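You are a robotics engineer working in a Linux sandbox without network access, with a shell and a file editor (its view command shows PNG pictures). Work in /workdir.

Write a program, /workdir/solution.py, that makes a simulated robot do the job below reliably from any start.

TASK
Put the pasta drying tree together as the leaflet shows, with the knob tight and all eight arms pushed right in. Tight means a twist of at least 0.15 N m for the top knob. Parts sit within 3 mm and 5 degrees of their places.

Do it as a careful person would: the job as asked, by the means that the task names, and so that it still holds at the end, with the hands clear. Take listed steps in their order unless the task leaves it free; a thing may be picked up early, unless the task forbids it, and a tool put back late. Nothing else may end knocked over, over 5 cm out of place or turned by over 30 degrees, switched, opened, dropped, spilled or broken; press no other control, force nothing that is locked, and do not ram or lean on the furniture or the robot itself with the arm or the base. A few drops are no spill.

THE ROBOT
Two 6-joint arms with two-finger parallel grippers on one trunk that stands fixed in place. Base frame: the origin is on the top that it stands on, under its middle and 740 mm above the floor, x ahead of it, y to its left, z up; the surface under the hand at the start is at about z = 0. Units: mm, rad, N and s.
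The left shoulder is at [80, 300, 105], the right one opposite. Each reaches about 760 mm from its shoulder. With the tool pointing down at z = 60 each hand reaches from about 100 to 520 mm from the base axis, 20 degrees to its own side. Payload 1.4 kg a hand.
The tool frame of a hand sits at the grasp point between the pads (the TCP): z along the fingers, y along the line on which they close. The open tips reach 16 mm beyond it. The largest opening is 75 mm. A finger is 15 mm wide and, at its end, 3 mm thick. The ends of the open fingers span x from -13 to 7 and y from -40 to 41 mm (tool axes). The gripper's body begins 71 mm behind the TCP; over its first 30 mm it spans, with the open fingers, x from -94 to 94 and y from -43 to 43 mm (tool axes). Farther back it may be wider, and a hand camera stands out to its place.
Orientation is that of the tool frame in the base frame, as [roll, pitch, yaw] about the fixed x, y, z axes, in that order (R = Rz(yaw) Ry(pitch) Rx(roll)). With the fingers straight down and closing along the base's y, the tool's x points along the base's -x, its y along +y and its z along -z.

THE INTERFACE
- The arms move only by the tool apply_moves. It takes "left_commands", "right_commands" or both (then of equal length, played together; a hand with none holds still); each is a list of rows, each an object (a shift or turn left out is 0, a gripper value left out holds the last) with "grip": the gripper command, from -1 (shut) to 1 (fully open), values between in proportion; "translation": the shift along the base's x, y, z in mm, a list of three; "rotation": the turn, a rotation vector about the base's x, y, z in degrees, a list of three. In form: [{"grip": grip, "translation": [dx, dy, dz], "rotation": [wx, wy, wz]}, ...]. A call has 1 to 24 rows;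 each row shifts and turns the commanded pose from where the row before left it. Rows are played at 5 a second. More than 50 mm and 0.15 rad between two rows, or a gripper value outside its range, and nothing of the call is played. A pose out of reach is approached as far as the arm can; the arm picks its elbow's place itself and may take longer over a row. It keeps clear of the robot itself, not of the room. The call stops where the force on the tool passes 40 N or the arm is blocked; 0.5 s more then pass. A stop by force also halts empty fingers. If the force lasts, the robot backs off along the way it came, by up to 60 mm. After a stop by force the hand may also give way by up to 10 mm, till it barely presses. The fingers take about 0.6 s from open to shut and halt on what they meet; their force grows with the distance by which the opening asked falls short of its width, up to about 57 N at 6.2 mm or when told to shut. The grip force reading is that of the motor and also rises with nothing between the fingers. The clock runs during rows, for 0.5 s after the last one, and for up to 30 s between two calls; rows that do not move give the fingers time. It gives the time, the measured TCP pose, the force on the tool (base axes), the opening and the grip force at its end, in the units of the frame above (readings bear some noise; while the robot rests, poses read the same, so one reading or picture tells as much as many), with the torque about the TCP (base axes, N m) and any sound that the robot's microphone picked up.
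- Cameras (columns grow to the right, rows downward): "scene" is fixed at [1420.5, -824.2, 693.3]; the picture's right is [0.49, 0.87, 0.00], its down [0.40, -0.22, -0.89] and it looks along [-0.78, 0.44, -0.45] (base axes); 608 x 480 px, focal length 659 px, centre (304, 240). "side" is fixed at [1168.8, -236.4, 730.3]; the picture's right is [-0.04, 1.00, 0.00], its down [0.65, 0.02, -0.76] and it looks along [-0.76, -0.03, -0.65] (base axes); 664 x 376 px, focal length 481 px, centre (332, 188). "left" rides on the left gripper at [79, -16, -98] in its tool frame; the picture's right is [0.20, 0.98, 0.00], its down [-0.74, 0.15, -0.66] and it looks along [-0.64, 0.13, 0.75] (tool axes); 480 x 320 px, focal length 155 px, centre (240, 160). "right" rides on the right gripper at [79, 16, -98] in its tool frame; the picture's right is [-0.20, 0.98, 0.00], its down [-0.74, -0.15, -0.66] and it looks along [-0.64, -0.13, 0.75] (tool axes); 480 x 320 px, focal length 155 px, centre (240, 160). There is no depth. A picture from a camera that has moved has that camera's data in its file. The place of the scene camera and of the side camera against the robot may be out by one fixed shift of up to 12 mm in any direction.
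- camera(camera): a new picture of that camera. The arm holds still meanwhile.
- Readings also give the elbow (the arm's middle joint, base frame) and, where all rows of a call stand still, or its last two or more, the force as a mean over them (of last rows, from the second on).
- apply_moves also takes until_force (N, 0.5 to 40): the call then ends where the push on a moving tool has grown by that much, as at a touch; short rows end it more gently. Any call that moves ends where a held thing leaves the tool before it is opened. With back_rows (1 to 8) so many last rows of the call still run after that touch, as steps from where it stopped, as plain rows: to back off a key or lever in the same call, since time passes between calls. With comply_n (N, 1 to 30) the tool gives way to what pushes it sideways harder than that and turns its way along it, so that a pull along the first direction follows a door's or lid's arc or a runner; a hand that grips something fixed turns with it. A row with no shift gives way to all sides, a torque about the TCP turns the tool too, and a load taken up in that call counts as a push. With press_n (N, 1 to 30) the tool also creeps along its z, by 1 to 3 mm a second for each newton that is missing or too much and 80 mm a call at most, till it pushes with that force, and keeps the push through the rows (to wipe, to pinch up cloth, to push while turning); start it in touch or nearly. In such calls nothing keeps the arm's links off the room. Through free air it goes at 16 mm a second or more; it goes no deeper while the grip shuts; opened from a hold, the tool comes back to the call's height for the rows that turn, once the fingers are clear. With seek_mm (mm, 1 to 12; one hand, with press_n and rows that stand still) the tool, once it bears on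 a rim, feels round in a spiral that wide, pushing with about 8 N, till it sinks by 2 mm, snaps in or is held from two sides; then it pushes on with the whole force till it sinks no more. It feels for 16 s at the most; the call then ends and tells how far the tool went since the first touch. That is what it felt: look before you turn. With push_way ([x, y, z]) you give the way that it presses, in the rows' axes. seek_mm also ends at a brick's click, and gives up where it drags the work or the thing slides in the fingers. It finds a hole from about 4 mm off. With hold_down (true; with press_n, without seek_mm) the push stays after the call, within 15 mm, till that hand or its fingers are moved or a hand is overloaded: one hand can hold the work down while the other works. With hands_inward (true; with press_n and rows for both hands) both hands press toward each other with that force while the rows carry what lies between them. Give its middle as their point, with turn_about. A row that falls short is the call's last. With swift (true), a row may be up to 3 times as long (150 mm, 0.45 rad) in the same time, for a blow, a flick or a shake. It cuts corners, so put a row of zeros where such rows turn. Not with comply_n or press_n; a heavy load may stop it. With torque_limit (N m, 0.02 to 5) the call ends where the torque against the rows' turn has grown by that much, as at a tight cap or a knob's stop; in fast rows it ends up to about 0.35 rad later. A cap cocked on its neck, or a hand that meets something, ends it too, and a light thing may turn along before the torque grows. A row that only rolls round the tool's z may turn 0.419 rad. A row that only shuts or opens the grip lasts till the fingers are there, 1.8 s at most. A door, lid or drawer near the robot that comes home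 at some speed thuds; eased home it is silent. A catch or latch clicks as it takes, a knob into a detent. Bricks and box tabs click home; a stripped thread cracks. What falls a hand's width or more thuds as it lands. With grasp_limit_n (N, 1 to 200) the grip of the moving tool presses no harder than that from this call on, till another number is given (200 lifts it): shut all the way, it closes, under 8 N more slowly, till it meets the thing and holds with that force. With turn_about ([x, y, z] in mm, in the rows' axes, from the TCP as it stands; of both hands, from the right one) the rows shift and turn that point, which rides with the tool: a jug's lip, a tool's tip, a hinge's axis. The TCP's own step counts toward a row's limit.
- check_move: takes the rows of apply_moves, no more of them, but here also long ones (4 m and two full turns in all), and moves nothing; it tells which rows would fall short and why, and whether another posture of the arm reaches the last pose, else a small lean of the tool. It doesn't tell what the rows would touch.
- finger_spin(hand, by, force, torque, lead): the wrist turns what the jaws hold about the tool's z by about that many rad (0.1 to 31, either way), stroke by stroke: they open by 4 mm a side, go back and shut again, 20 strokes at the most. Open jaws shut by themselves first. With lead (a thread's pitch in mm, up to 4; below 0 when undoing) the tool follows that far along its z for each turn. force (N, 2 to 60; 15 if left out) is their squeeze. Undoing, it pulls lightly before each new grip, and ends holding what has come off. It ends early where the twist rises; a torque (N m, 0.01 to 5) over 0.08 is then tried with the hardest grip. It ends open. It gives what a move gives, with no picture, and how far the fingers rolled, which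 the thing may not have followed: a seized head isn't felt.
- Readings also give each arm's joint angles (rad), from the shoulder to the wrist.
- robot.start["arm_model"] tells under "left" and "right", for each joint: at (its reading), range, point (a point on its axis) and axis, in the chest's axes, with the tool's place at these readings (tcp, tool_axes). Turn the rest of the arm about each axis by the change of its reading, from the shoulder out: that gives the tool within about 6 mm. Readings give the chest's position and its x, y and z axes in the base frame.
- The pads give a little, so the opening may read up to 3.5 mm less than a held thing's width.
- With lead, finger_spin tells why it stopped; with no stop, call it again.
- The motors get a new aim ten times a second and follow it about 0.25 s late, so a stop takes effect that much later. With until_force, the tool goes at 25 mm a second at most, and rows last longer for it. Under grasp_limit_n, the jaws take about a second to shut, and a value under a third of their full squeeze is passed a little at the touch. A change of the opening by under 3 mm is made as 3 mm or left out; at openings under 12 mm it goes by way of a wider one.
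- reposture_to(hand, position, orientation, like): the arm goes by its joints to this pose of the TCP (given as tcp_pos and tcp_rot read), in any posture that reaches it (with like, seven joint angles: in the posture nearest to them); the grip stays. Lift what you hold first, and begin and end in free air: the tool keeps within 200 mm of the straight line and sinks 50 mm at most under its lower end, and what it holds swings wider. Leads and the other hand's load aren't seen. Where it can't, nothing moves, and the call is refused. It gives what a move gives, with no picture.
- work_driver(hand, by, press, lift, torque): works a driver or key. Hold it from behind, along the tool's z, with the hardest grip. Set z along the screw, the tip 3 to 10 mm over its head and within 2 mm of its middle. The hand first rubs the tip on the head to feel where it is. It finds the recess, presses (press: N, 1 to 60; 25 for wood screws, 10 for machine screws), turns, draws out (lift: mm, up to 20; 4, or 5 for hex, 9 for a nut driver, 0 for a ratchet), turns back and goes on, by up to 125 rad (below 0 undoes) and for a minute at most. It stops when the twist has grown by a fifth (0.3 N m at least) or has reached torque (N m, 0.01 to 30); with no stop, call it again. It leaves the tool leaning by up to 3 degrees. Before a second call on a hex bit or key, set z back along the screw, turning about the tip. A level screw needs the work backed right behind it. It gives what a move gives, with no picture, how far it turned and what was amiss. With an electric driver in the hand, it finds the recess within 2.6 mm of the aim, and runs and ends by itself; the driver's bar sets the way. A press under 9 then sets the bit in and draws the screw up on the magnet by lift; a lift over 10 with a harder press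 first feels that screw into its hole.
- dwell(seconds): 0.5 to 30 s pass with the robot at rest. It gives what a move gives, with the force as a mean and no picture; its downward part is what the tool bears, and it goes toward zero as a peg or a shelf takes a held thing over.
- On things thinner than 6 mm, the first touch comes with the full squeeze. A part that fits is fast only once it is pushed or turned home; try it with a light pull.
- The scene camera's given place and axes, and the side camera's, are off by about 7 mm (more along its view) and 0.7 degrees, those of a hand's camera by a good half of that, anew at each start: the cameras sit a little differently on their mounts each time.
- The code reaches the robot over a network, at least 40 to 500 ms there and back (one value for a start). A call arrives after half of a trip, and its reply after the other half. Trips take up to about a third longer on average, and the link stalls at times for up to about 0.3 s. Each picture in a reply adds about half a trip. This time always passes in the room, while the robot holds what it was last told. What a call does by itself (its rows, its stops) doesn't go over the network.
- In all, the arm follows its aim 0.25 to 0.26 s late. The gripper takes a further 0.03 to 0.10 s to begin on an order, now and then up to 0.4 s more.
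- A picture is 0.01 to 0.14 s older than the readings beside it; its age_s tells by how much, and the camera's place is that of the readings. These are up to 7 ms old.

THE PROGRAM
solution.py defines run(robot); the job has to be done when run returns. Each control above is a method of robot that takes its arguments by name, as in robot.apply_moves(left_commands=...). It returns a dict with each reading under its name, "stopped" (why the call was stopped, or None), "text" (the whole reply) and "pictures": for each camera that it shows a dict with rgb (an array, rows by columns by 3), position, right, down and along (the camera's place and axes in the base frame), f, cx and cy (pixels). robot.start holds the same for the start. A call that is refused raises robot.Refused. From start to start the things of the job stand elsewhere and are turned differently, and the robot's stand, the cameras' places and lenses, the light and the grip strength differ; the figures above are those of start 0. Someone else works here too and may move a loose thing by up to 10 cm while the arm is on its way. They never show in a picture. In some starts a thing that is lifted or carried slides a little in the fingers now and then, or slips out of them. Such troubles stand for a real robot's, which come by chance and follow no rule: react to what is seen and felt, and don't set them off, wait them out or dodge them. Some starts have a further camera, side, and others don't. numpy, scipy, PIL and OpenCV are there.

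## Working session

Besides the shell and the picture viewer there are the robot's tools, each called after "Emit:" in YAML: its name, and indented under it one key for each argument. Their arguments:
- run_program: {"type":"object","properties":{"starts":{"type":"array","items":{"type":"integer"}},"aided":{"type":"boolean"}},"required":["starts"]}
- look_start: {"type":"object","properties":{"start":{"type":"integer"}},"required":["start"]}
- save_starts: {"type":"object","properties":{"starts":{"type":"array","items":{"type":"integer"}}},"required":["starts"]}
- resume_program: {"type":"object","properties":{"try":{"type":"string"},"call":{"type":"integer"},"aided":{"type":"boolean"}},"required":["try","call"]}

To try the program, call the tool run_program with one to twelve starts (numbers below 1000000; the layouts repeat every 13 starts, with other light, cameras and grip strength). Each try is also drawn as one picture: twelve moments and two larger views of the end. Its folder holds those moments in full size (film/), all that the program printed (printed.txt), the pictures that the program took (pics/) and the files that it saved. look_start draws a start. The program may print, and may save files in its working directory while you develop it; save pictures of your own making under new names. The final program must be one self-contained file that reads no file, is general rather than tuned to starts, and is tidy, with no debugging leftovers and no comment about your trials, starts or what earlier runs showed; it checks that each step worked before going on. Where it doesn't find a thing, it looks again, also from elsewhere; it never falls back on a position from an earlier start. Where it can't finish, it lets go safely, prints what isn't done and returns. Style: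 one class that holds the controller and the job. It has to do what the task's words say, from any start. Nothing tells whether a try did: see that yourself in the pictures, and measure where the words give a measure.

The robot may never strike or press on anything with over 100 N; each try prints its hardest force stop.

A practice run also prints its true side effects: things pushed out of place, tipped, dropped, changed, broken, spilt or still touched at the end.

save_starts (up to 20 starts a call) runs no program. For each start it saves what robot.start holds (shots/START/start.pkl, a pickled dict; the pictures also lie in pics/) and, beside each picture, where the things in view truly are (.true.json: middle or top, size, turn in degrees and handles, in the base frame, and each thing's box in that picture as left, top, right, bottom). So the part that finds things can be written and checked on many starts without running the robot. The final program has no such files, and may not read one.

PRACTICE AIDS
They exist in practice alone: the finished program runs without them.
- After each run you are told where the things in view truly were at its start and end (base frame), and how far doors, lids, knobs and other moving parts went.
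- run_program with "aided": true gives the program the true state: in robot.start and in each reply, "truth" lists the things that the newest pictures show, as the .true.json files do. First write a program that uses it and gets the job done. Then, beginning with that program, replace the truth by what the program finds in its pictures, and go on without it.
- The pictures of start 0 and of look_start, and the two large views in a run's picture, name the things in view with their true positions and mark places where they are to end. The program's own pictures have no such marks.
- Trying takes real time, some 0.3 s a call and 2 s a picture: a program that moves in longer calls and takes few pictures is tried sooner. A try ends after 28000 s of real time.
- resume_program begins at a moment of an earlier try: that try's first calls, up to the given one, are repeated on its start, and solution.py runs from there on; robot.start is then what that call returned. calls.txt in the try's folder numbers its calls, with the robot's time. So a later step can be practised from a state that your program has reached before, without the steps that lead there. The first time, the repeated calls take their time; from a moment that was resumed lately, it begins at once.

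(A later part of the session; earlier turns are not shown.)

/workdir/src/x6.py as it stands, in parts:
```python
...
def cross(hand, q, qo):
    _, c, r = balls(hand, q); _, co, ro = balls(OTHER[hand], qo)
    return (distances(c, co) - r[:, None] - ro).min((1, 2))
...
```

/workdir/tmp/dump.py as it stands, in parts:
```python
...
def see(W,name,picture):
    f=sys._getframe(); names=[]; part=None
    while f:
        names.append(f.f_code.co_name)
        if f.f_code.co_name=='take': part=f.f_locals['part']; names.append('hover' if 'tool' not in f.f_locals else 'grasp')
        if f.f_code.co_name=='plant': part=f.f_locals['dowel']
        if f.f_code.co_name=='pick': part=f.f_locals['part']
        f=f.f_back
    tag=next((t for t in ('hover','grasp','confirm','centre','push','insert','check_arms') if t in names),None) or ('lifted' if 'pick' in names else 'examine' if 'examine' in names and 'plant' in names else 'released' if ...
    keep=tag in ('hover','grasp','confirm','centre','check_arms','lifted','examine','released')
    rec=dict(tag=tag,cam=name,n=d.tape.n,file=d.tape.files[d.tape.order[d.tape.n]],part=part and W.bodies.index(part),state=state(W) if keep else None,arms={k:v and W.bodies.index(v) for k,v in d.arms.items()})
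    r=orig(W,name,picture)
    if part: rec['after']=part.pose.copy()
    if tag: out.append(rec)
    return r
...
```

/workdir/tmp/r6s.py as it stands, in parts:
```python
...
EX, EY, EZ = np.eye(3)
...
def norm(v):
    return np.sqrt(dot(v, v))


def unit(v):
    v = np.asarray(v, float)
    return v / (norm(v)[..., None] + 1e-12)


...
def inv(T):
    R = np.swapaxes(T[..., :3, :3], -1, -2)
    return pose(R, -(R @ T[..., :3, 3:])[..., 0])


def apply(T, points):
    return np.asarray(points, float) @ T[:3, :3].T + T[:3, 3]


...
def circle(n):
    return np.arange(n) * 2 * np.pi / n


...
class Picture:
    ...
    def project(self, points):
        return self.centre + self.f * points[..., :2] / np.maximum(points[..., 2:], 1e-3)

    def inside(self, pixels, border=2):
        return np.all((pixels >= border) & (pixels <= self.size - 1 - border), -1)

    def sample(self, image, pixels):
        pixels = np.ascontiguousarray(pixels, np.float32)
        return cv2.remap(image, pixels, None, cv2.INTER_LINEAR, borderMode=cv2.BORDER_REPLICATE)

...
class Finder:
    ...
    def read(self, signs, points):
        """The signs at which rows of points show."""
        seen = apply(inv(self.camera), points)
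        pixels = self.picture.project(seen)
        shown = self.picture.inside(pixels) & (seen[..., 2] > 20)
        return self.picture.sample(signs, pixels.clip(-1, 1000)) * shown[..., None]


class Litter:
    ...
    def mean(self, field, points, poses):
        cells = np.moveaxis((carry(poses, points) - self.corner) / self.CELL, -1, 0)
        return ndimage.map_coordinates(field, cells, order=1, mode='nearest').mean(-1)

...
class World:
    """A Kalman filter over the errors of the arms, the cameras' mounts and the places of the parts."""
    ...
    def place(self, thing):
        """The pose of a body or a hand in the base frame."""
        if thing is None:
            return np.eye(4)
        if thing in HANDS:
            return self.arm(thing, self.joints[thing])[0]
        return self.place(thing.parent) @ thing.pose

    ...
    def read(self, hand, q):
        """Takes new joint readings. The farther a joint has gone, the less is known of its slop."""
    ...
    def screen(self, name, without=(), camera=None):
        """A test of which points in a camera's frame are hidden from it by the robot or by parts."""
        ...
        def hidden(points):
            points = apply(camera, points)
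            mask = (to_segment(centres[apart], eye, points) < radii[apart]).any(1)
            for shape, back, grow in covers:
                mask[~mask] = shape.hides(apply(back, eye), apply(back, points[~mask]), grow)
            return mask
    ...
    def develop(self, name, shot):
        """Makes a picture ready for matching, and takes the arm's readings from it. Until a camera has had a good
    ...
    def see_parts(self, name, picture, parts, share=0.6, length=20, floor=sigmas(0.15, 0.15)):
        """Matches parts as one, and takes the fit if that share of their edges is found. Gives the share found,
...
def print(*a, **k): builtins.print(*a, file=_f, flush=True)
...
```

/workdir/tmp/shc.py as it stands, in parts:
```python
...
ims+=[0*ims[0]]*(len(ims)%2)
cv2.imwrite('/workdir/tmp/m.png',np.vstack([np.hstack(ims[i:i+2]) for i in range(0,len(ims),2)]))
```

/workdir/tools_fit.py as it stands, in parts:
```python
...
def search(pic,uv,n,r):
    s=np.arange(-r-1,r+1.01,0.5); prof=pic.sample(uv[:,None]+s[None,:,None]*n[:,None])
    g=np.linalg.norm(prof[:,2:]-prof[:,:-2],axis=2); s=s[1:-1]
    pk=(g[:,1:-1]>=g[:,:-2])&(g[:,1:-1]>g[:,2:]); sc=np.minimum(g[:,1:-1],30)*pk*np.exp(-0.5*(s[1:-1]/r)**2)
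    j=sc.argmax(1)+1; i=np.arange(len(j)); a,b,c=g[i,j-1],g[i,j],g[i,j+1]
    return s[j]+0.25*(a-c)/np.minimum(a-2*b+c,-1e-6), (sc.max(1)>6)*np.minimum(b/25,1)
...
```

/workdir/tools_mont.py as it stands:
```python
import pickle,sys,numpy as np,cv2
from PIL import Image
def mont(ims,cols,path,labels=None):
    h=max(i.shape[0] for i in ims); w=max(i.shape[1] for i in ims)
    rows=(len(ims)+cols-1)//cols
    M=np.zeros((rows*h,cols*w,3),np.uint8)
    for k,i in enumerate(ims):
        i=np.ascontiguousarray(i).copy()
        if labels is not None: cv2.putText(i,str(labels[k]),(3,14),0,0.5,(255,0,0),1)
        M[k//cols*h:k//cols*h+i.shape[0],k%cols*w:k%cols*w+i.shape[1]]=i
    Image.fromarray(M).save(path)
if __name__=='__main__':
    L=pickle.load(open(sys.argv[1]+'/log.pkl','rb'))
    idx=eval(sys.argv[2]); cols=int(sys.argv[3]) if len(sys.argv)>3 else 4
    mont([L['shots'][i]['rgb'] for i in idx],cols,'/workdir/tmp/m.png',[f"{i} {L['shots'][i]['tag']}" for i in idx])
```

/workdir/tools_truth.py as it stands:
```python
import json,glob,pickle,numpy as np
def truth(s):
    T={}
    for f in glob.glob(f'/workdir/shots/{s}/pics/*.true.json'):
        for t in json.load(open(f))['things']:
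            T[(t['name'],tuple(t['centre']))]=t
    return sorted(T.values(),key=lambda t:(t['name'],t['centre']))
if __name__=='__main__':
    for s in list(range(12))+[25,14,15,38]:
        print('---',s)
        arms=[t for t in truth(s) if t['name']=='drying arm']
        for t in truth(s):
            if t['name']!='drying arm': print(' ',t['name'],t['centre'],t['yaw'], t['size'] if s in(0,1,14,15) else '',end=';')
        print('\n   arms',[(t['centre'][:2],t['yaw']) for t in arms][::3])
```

```bash
cd /workdir && grep -E "^04|^stop|^end|Error" tmp/dump.txt | cut -c1-150; cat > tmp/e0.py <<'E'
exec(open('/workdir/tools_dev.py').read())
import glob, collections
def dataset(name):
    L=pickle.load(open(f'/workdir/runs/{name}/log.pkl','rb')); shots={x['n']:x for x in L['shots']}
    W=World(L['start'],np.random.default_rng(0))
    return W,shots,pickle.load(open(f'/workdir/tmp/ds/{name}.pkl','rb'))
def load(W,s):
    W.cov=s['cov'].copy(); W.errors={k:v.copy() for k,v in s['errors'].items()}
    for k in ('joints','opening','table_tones','calibrations'): setattr(W,k,dict(s[k]))
    for b,x in zip(W.bodies,s['bodies']):
        b.__dict__.update(x); b.pose=x['pose'].copy(); b.parent=W.bodies[x['parent']] if isinstance(x['parent'],int) else x['parent']
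    W.fits,W.events={},[]
def pic(W,shots,r):
    load(W,r['state']); return W.develop(r['cam'],dict(shots[r['n']],rgb=cv2.imread(r['file'])[...,::-1].copy()))
E
cat > tmp/e1.py <<'E'
exec(open('/workdir/tmp/e0.py').read())
def presence(picture, X, hidden):
    along = np.arange(-110, 111.)
    across = 6 * unit(np.cross(EZ, inv(X)[:3, 3]))
    seen = apply(X, along[:, None, None] * EZ + np.outer((-1, -0.4, 0, 0.4, 1), across))
    pixels = picture.project(seen)
    shown = ((seen[..., 2] > 20) & picture.inside(pixels) & ~hidden(seen.reshape(-1, 3)).reshape(-1, 5)).all(1)
    run = np.gradient(pixels[:, 2], axis=0)
    way = int(np.rint(np.arctan2(run[110, 0], -run[110, 1]) / np.pi * picture.WAYS)) % picture.WAYS
    edges = picture.sample(picture.edges[way], pixels[:, ::4]).mean(1)
    wood = picture.sample(picture.colours['pale'], pixels[:, 1:4]).mean(1)
    return along, shown, wood, edges, norm(run)
out=[]
for name in sys.argv[1:]:
    W,shots,recs=dataset(name)
    for r in recs:
        if not r['state'] or r['tag'] in ('released',): continue
        P=pic(W,shots,r); cam=W.cameras[r['cam']]
        ds=[W.bodies[r['part']]] if r['part'] is not None else [W.bodies[i] for i in r['arms'].values() if i]
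        for D in ds:
            if D.name!='dowel': continue
            share=W.see_parts(r['cam'],P,[D])
            if not share or share<=0.6: continue
            X=inv(W.place(cam))@W.place(D)
            out.append(dict(run=name,n=r['n'],tag=r['tag'],cam=r['cam'],own=D.parent==r['cam'],part=W.bodies.index(D),share=share,p=presence(P,X,W.screen(r['cam'],[D])),X=X,file=r['file']))
    pickle.dump(out,open(f'/workdir/tmp/ds/p_{name}.pk','wb')); out=[]
E
ls tmp/ds; time ./py tmp/e1.py $(ls tmp/ds | grep pkl | sed 's/.pkl//')
```

```text
real	0m1.322s
user	0m0.614s
sys	0m0.076s
```

```bash
cd /workdir; tail -2 tmp/dump.txt | cut -c1-150; sleep 120; grep -E "^04|^stop|^end|Error" tmp/dump.txt | cut -c1-150; ls -la tmp/ds; tail -2 tmp/dump.txt | cut -c1-150
```

```text
[1984 #530 t=3933]   pushed [ 0.08  0.31 10.32] 
[1984 #530 t=3933]    given 9.4
045_start80 661 2390
045_start76 223 1576
total 67616
drwxr-xr-x 2 agent agent     4096 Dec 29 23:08 .
drwxr-xr-x 5 agent agent     4096 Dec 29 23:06 ..
-rw-r--r-- 1 agent agent 17308408 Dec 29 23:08 045_start76.pkl
-rw-r--r-- 1 agent agent 51920418 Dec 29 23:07 045_start80.pkl
[648 #14 t=1346]   pushed [-0.75  0.71  0.67] 
[648 #14 t=1346]    given 8.1
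```

```bash
cd /workdir && time ./py tmp/e1.py 045_start76 045_start80; cat > tmp/e2.py <<'E'
exec(open('/workdir/tools_dev.py').read())
import glob, collections, os
def curve(p):
    along,shown,wood,edges,px=p
    e=(wood*(0.8+1.2*edges)-1)*shown*np.minimum(px,1.5)
    ds=np.arange(-24,25); return ds,(np.abs(along-ds[:,None])<=84)@e
for name in sys.argv[1:]:
    for r in pickle.load(open(f'/workdir/tmp/ds/p_{name}.pk','rb')):
        if r['tag'] in ('centre',) or r['n']>int(os.environ.get('N',9999)): continue
        ds,L=curve(r['p']); top=ds[L>L.max()-1.5]; sh=r['p'][1]
        print(r['n'],r['tag'],r['cam'],'own' if r['own'] else '',r['part'],'d %d..%d'%(top.min(),top.max()),'gain %.1f'%(L.max()-L[24]),'vis',sh[:50].sum(),sh[-50:].sum(),'px %.1f %.1f'%(r['p'][4][25],r['p'][4][-25]))
E
N=800 ./py tmp/e2.py 045_start76; N=1100 ./py tmp/e2.py 045_start80;  ./py tmp/e2.py 045_start80 | grep check
```

```text
563 hover left  16 d -20..-17 gain 21.2 vis 48 0 px 1.2 0.7
566 grasp left  16 d -24..-15 gain 22.7 vis 41 0 px 1.8 0.7
569 lifted left own 16 d -24..-14 gain 20.6 vis 40 0 px 1.8 0.7
571 examine left own 16 d -24..-12 gain 15.9 vis 38 0 px 1.9 0.7
574 confirm left own 16 d -24..-12 gain 14.9 vis 38 0 px 2.0 0.7
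575 confirm right  16 d -14..-8 gain 10.0 vis 50 0 px 1.3 4.5
760 examine left own 16 d -24..-5 gain 7.4 vis 30 0 px 2.3 0.6
762 confirm left own 16 d -24..-5 gain 7.8 vis 30 0 px 2.3 0.6
763 confirm right  16 d -11..-5 gain 5.3 vis 46 0 px 0.9 0.8
615 hover left  13 d -4..0 gain 1.2 vis 42 0 px 1.3 0.7
618 grasp left  13 d -4..-1 gain 1.7 vis 36 0 px 1.9 0.8
622 lifted left own 13 d -6..-3 gain 5.5 vis 40 0 px 1.8 0.8
624 examine left own 13 d -4..-1 gain 2.3 vis 37 0 px 1.9 0.8
628 confirm left own 13 d -4..-1 gain 1.9 vis 37 0 px 1.9 0.7
629 confirm right  13 d -6..0 gain 0.6 vis 50 0 px 1.4 1.1
689 hover left  14 d 0..3 gain 0.6 vis 0 34 px 0.5 1.6
692 grasp left  14 d -1..2 gain 0.1 vis 0 30 px 0.5 2.5
695 lifted left own 14 d -1..2 gain 0.0 vis 0 30 px 0.5 2.5
698 examine left own 14 d -1..24 gain 0.2 vis 0 30 px 0.5 2.5
699 confirm left own 14 d -1..24 gain 0.3 vis 0 30 px 0.5 2.5
757 hover right  20 d 13..17 gain 15.7 vis 0 47 px 0.7 1.2
760 grasp right  20 d 12..16 gain 18.7 vis 0 43 px 0.7 1.7
765 lifted right own 20 d 19..24 gain 28.0 vis 0 44 px 0.8 1.7
771 examine right own 20 d 18..24 gain 22.9 vis 0 43 px 0.8 1.7
774 confirm right own 20 d 17..24 gain 22.2 vis 0 42 px 0.7 1.8
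775 confirm left  20 d 14..18 gain 16.9 vis 0 50 px 2.4 1.3
1033 examine right own 20 d 9..24 gain 12.1 vis 0 34 px 0.7 2.0
1037 confirm right own 20 d 9..24 gain 12.4 vis 0 34 px 0.7 2.0
1038 confirm left  20 d 11..14 gain 16.6 vis 0 50 px 1.5 1.6
2377 check_arms right  13 d -19..24 gain 0.0 vis 1 7 px 0.8 0.8
2377 check_arms right  19 d -3..8 gain 0.4 vis 0 50 px 0.9 0.4
2377 check_arms right  17 d -24..18 gain 0.0 vis 9 0 px 1.2 6.3
2377 check_arms right  16 d -24..22 gain 0.0 vis 4 0 px 1.3 4.4
2377 check_arms right  15 d -1..17 gain 1.0 vis 10 50 px 1.2 0.5
2379 check_arms right  13 d 0..24 gain 1.3 vis 0 37 px 0.7 0.7
2379 check_arms right  20 d -24..24 gain 0.0 vis 0 0 px 0.9 2.6
2379 check_arms right  14 d -24..24 gain 0.0 vis 0 0 px 0.7 0.6
2379 check_arms right  19 d -2..9 gain 0.6 vis 0 50 px 0.8 0.4
2379 check_arms right  17 d -24..19 gain 0.0 vis 8 0 px 1.1 3.0
2379 check_arms right  15 d 0..18 gain 1.2 vis 8 50 px 1.0 0.5
2382 check_arms right  13 d -1..16 gain 1.1 vis 0 50 px 1.1 0.3
2382 check_arms right  20 d -24..21 gain 0.0 vis 6 0 px 1.7 0.6
2382 check_arms right  17 d -1..13 gain 1.0 vis 0 50 px 2.4 0.4
2382 check_arms right  16 d -4..24 gain 0.0 vis 0 21 px 1.9 2.0
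2384 check_arms right  20 d -7..24 gain 0.0 vis 0 18 px 0.8 2.1
2384 check_arms right  14 d -21..22 gain 0.0 vis 10 4 px 0.6 4.1
2384 check_arms right  19 d -24..24 gain 0.0 vis 0 0 px 0.7 0.4
2384 check_arms right  16 d -24..24 gain 0.0 vis 0 0 px 0.6 19.0
2384 check_arms right  18 d 18..24 gain 4.0 vis 0 47 px 0.7 1.1
2384 check_arms right  15 d -3..24 gain 1.2 vis 0 50 px 0.4 0.1
2386 check_arms right  20 d -24..24 gain 0.0 vis 2 0 px 0.6 0.5
2386 check_arms right  14 d -24..17 gain 0.0 vis 10 0 px 0.7 7.3
2386 check_arms right  19 d -1..24 gain 1.0 vis 0 48 px 0.7 0.8
2386 check_arms right  16 d -14..24 gain 0.0 vis 1 11 px 0.8 2.7
2386 check_arms right  18 d -24..17 gain 0.0 vis 9 0 px 0.6 3.9
2386 check_arms right  15 d -2..16 gain 1.0 vis 0 50 px 0.6 0.3
real	0m25.421s
user	0m15.113s
sys	0m0.337s
```

```bash
cd /workdir && sleep 420; ls tmp/ds | grep pkl; for n in $(ls tmp/ds | grep pkl | sed 's/.pkl//'); do [ -f tmp/ds/p_$n.pk ] || ./py tmp/e1.py $n; done; cat > tmp/e3.py <<'E'
exec(open('/workdir/tmp/e2.py').read().split('for name in sys')[0])
S=collections.defaultdict(list)
for f in sorted(glob.glob('/workdir/tmp/ds/p_*.pk')):
    if '76' in f or '80' in f: continue
    for r in pickle.load(open(f,'rb')):
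        ds,L=curve(r['p']); top=ds[L>L.max()-1.5]; d=top[np.abs(top).argmin()]
        S[r['tag'],r['own']].append((L.max()-L[24],d,L.max()-L[24-10],L.max()-L[24+10],r['run'],r['n'],r['part'],r['share']))
for k,v in S.items():
    a=np.array([x[:4] for x in v]); print(k,len(v),'gain pct',np.percentile(a[:,0],[50,90,99,100]).round(1),'detect(>6) -10: %.2f +10: %.2f both %.2f'%((a[:,2]>6).mean(),(a[:,3]>6).mean(),((a[:,2]>6)&(a[:,3]>6)).mean()))
    for x in v:
        if x[0]>5: print('     ',x[4][-7:],x[5],x[6],'gain %.1f'%x[0],'d',x[1],'share %.2f'%x[7])
E
./py tmp/e3.py
```

```text
045_start73.pkl
045_start75.pkl
045_start76.pkl
045_start78.pkl
045_start80.pkl
045_start81.pkl
('hover', False) 41 gain pct [0.3 1.3 4.2 4.3] detect(>6) -10: 0.88 +10: 0.98 both 0.85
('grasp', False) 39 gain pct [0.2 1.7 3.4 4.4] detect(>6) -10: 0.85 +10: 0.92 both 0.79
('lifted', True) 33 gain pct [ 0.4  3.5 11.  13.2] detect(>6) -10: 0.85 +10: 0.79 both 0.67
      start78 748 18 gain 13.2 d -19 share 0.91
      start78 945 19 gain 6.5 d 12 share 0.93
('examine', True) 32 gain pct [ 1.1  3.3 10.1 10.8] detect(>6) -10: 0.62 +10: 0.75 both 0.44
      start81 916 20 gain 8.5 d -13 share 0.91
      start81 986 19 gain 10.8 d 16 share 0.89
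('confirm', True) 32 gain pct [ 0.8  2.5 11.3 11.5] detect(>6) -10: 0.62 +10: 0.81 both 0.50
      start81 919 20 gain 11.5 d -13 share 0.96
      start81 988 19 gain 11.0 d 17 share 0.91
('confirm', False) 27 gain pct [0.3 1.8 5.1 6. ] detect(>6) -10: 0.70 +10: 0.89 both 0.59
      start75 744 14 gain 6.0 d -9 share 0.81
('centre', True) 57 gain pct [0.2 1.5 3.5 3.7] detect(>6) -10: 0.33 +10: 0.39 both 0.05
('centre', False) 50 gain pct [0.2 0.7 1.8 2.2] detect(>6) -10: 0.66 +10: 0.56 both 0.36
('check_arms', False) 110 gain pct [0.2 1.1 2.6 3.9] detect(>6) -10: 0.19 +10: 0.05 both 0.05
```

```bash
cd /workdir && cat > tmp/e4.py <<'E'
exec(open('/workdir/tools_dev.py').read())
ims=[]
for a in sys.argv[1:]:
    name,n,part=a.split(':'); r=next(r for r in pickle.load(open(f'/workdir/tmp/ds/p_{name}.pk','rb')) if r['n']==int(n) and r['part']==int(part))
    s=next(x for x in pickle.load(open(f'/workdir/runs/{name}/log.pkl','rb'))['shots'] if x['n']==int(n))
    K=1.3; im=cv2.resize(cv2.imread(r['file']),None,fx=K,fy=K); along,shown,wood,edges,px=r['p']
    c=apply(r['X'],np.outer(along,EZ)); u=(np.array([s['cx'],s['cy']])+s['f']*c[:,:2]/c[:,2:])*K
    for i in range(len(along)):
        x,y=map(int,u[i]); 
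        if shown[i]: cv2.circle(im,(x+25,y),1,(0,int(255*wood[i]),255-int(255*wood[i])),-1); cv2.circle(im,(x+31,y),1,(0,int(255*edges[i]),255-int(255*edges[i])),-1)
        if abs(along[i])==85: cv2.circle(im,(x,y),3,(255,0,0),-1)
    cv2.putText(im,a,(4,16),0,.55,(0,255,255),2); ims.append(im[:416,:624])
ims+=[0*ims[0]]*(len(ims)%2)
cv2.imwrite('/workdir/tmp/m.png',np.vstack([np.hstack(ims[i:i+2]) for i in range(0,len(ims),2)]))
E
./py tmp/e4.py 045_start78:748:18 045_start78:945:19 045_start81:919:20 045_start81:988:19
```

```text
(no output)
```

View /workdir/tmp/m.png

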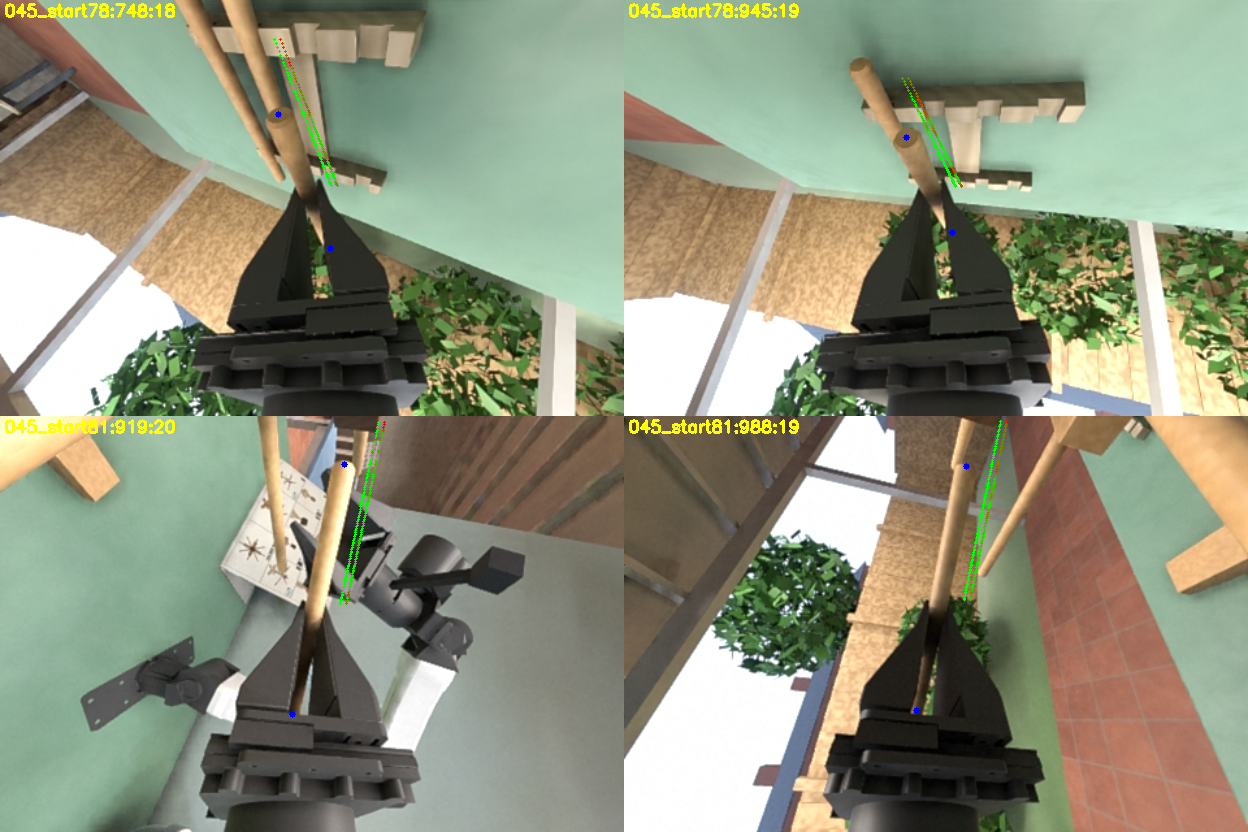

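```bash
cd /workdir && python3 - <<'E'
s=open('tmp/e1.py').read()
s=s.replace("edges = picture.sample(picture.edges[way], pixels[:, ::4]).mean(1)","edges = picture.sample(picture.edges[way], pixels[:, ::4]); backed = hidden(8 * seen.reshape(-1, 3)).reshape(-1, 5).any(1)")
s=s.replace("edges, norm(run)","edges, norm(run), backed")
open('tmp/e1.py','w').write(s)
s=open('tmp/e2.py').read()
s=s.replace("along,shown,wood,edges,px=p","along,shown,wood,edges,px,backed=p; edges=edges.min(1) if os.environ.get('MIN') else edges.mean(1)")
s=s.replace("e=(wood*(0.8+1.2*edges)-1)","e=(wood*(np.where(backed,1,0.8+1.2*edges) if not os.environ.get('NB') else 0.8+1.2*edges)-1)")
open('tmp/e2.py','w').write(s)
E
for n in $(ls tmp/ds | grep pkl | sed 's/.pkl//'); do ./py tmp/e1.py $n; done; ls tmp/ds | grep -c pkl; ./py tmp/e3.py; echo MIN; MIN=1 ./py tmp/e3.py; echo MIN NB;  MIN=1 NB=1 ./py tmp/e3.py; N=780 ./py tmp/e2.py 045_start76 045_start80 | grep -E " (16|20) d"
```

```text
7
('hover', False) 41 gain pct [0.3 1.3 4.2 4.3] detect(>6) -10: 0.88 +10: 0.93 both 0.85
('grasp', False) 39 gain pct [0.2 1.7 1.8 1.8] detect(>6) -10: 0.79 +10: 0.87 both 0.72
('lifted', True) 33 gain pct [0.  3.1 4.3 4.7] detect(>6) -10: 0.64 +10: 0.52 both 0.39
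('examine', True) 32 gain pct [0.3 1.4 1.7 1.7] detect(>6) -10: 0.56 +10: 0.66 both 0.38
('confirm', True) 32 gain pct [0.3 1.5 2.  2. ] detect(>6) -10: 0.59 +10: 0.66 both 0.44
('confirm', False) 27 gain pct [0.  1.5 5.  6. ] detect(>6) -10: 0.52 +10: 0.70 both 0.41
      start75 744 14 gain 6.0 d -9 share 0.81
('centre', True) 57 gain pct [0.  0.2 0.8 1. ] detect(>6) -10: 0.18 +10: 0.16 both 0.05
('centre', False) 50 gain pct [0.  1.7 2.6 2.8] detect(>6) -10: 0.20 +10: 0.38 both 0.14
('check_arms', False) 110 gain pct [0.2 1.1 2.7 7.3] detect(>6) -10: 0.17 +10: 0.06 both 0.05
      start78 1071 16 gain 7.3 d -19 share 0.89
MIN
('hover', False) 41 gain pct [0.  0.7 3.7 3.7] detect(>6) -10: 0.88 +10: 0.93 both 0.85
('grasp', False) 39 gain pct [0.1 1.  1.5 1.6] detect(>6) -10: 0.74 +10: 0.82 both 0.64
('lifted', True) 33 gain pct [0.  2.6 4.2 4.3] detect(>6) -10: 0.64 +10: 0.52 both 0.39
('examine', True) 32 gain pct [0.1 0.7 1.3 1.3] detect(>6) -10: 0.53 +10: 0.62 both 0.41
('confirm', True) 32 gain pct [0.  0.7 1.5 1.5] detect(>6) -10: 0.56 +10: 0.62 both 0.44
('confirm', False) 27 gain pct [0.2 0.9 3.5 4.2] detect(>6) -10: 0.48 +10: 0.67 both 0.33
('centre', True) 57 gain pct [0.  0.1 0.5 0.5] detect(>6) -10: 0.16 +10: 0.16 both 0.05
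('centre', False) 50 gain pct [0.  1.4 2.9 3.9] detect(>6) -10: 0.20 +10: 0.32 both 0.10
('check_arms', False) 110 gain pct [0.1 0.8 1.3 7.3] detect(>6) -10: 0.11 +10: 0.06 both 0.05
      start78 1071 16 gain 7.3 d -19 share 0.89
MIN NB
('hover', False) 41 gain pct [0.2 0.9 3.7 3.7] detect(>6) -10: 0.90 +10: 0.95 both 0.88
('grasp', False) 39 gain pct [0.1 1.2 2.4 2.9] detect(>6) -10: 0.82 +10: 0.92 both 0.77
('lifted', True) 33 gain pct [0.2 2.3 3.9 4.3] detect(>6) -10: 0.79 +10: 0.82 both 0.64
('examine', True) 32 gain pct [0.3 1.8 4.9 5.8] detect(>6) -10: 0.59 +10: 0.81 both 0.50
      start81 916 20 gain 5.8 d -12 share 0.91
('confirm', True) 32 gain pct [0.2 1.7 5.7 7.4] detect(>6) -10: 0.59 +10: 0.81 both 0.50
      start81 919 20 gain 7.4 d -9 share 0.96
('confirm', False) 27 gain pct [0.2 1.1 3.5 4.2] detect(>6) -10: 0.63 +10: 0.81 both 0.48
('centre', True) 57 gain pct [0.  0.6 2.5 3.3] detect(>6) -10: 0.26 +10: 0.39 both 0.05
('centre', False) 50 gain pct [0.1 0.5 1.3 1.4] detect(>6) -10: 0.50 +10: 0.52 both 0.38
('check_arms', False) 110 gain pct [0.1 0.8 1.3 2.3] detect(>6) -10: 0.12 +10: 0.05 both 0.05
563 hover left  16 d -20..-17 gain 21.2 vis 48 0 px 1.2 0.7
566 grasp left  16 d -24..-15 gain 22.7 vis 41 0 px 1.8 0.7
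569 lifted left own 16 d -24..-14 gain 20.6 vis 40 0 px 1.8 0.7
571 examine left own 16 d -24..24 gain 0.0 vis 38 0 px 1.9 0.7
574 confirm left own 16 d -24..24 gain 0.0 vis 38 0 px 2.0 0.7
575 confirm right  16 d -14..-8 gain 10.0 vis 50 0 px 1.3 4.5
760 examine left own 16 d -24..-5 gain 7.4 vis 30 0 px 2.3 0.6
762 confirm left own 16 d -24..-5 gain 7.8 vis 30 0 px 2.3 0.6
763 confirm right  16 d -11..-5 gain 5.3 vis 46 0 px 0.9 0.8
757 hover right  20 d 13..17 gain 15.7 vis 0 47 px 0.7 1.2
760 grasp right  20 d 12..16 gain 18.7 vis 0 43 px 0.7 1.7
765 lifted right own 20 d 19..24 gain 28.0 vis 0 44 px 0.8 1.7
771 examine right own 20 d 13..24 gain 17.4 vis 0 43 px 0.8 1.7
774 confirm right own 20 d 12..24 gain 16.4 vis 0 42 px 0.7 1.8
775 confirm left  20 d 14..18 gain 16.9 vis 0 50 px 2.4 1.3
```

```bash
cd /workdir && cat > tmp/e5.py <<'E'
import re,glob,numpy as np
A=[]
for f in sorted(glob.glob('/workdir/runs/04[1-5]_start*/log.txt')):
    seq=[]
    for l in open(f):
        if m:=re.search(r'pushed \[(.*?)\]',l): last=[float(x) for x in m.group(1).split()]
        elif m:=re.search(r'given (\S+)',l): seq.append((last[2],float(m.group(1))))
        elif 'centred' in l: seq=[]
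        elif 'PLANTED' in l: A.append((f.split('/')[-2],seq,float(l.split()[-1]) if l.split()[-1][-1].isdigit() else 0))
d=np.array([s[-1][0] for _,s,_ in A]); g=np.array([s[-1][1] for _,s,_ in A]); adv=np.array([s[-1][0]-(s[-2][0] if len(s)>1 else 0) for _,s,_ in A]); n=np.array([len(s) for _,s,_ in A])
print(len(A),'depth',np.percentile(d,[0,5,25,50,75,95,99,100]).round(1),'given',np.percentile(g,[0,5,25,50,75,95,100]).round(1),'n',np.percentile(n,[5,50,95]))
print('accepted without stall',(adv>=1).mean()); 
for r,s,p in A:
    if s[-1][0]>17.6: print(r,s[-3:],p)
print([ (s[-2:]) for (r,s,p),a in zip(A,adv) if a>=1][:25])
E
python3 tmp/e5.py
```

```text
330 depth [14.6 15.1 15.8 16.4 16.8 17.3 18.6 21.3] given [ 2.   2.9  5.2  7.5  8.8 11.5 16.9] n [4. 5. 7.]
accepted without stall 0.3090909090909091
041_start48 [(9.64, 1.4), (15.85, 1.5), (17.79, 4.4)] 17.0
042_start39 [(17.48, -0.1), (21.07, 2.0), (21.26, 7.5)] 15.8
042_start42 [(2.95, 6.4), (15.86, 1.4), (18.01, 5.4)] 17.2
042_start44 [(10.83, 0.6), (16.02, 1.6), (18.83, 5.2)] 16.5
042_start53 [(4.98, 8.8), (11.81, 9.4), (18.91, 9.8)] 18.6
043_start55 [(12.12, 0.5), (17.62, 1.7), (18.9, 7.5)] 17.0
044_start71 [(9.14, 0.1), (16.26, -0.8), (17.75, 2.2)] 17.1
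045_start81 [(13.12, -0.3), (17.34, 0.6), (17.86, 5.9)] 17.0
[[(14.17, 7.3), (16.99, 8.9)], [(14.17, 0.6), (16.61, 3.2)], [(14.03, 3.8), (16.69, 5.9)], [(15.51, 1.2), (16.59, 5.2)], [(14.79, 3.0), (16.72, 8.4)], [(13.58, 6.8), (16.38, 7.9)], [(14.18, 0.1), (16.64, 2.4)], [(14.89, 1.2), (16.34, 6.6)], [(13.36, 0.3), (16.79, 3.0)], [(14.6, 1.4), (17.09, 4.8)], [(15.85, 1.5), (17.79, 4.4)], [(14.13, 0.8), (16.64, 3.5)], [(12.78, 1.6), (16.96, 4.2)], [(12.99, 0.4), (16.75, 4.1)], [(12.83, 1.9), (16.48, 3.6)], [(13.85, 0.9), (16.89, 2.9)], [(15.86, 1.4), (18.01, 5.4)], [(15.08, 0.5), (17.1, 5.1)], [(16.02, 1.6), (18.83, 5.2)], [(14.0, 5.0), (16.86, 8.1)], [(10.86, 4.4), (16.7, 5.3)], [(15.55, 3.8), (16.86, 8.5)], [(11.81, 9.4), (18.91, 9.8)], [(14.79, -0.2), (16.55, 3.9)], [(15.33, 1.2), (16.57, 7.4)]]
```

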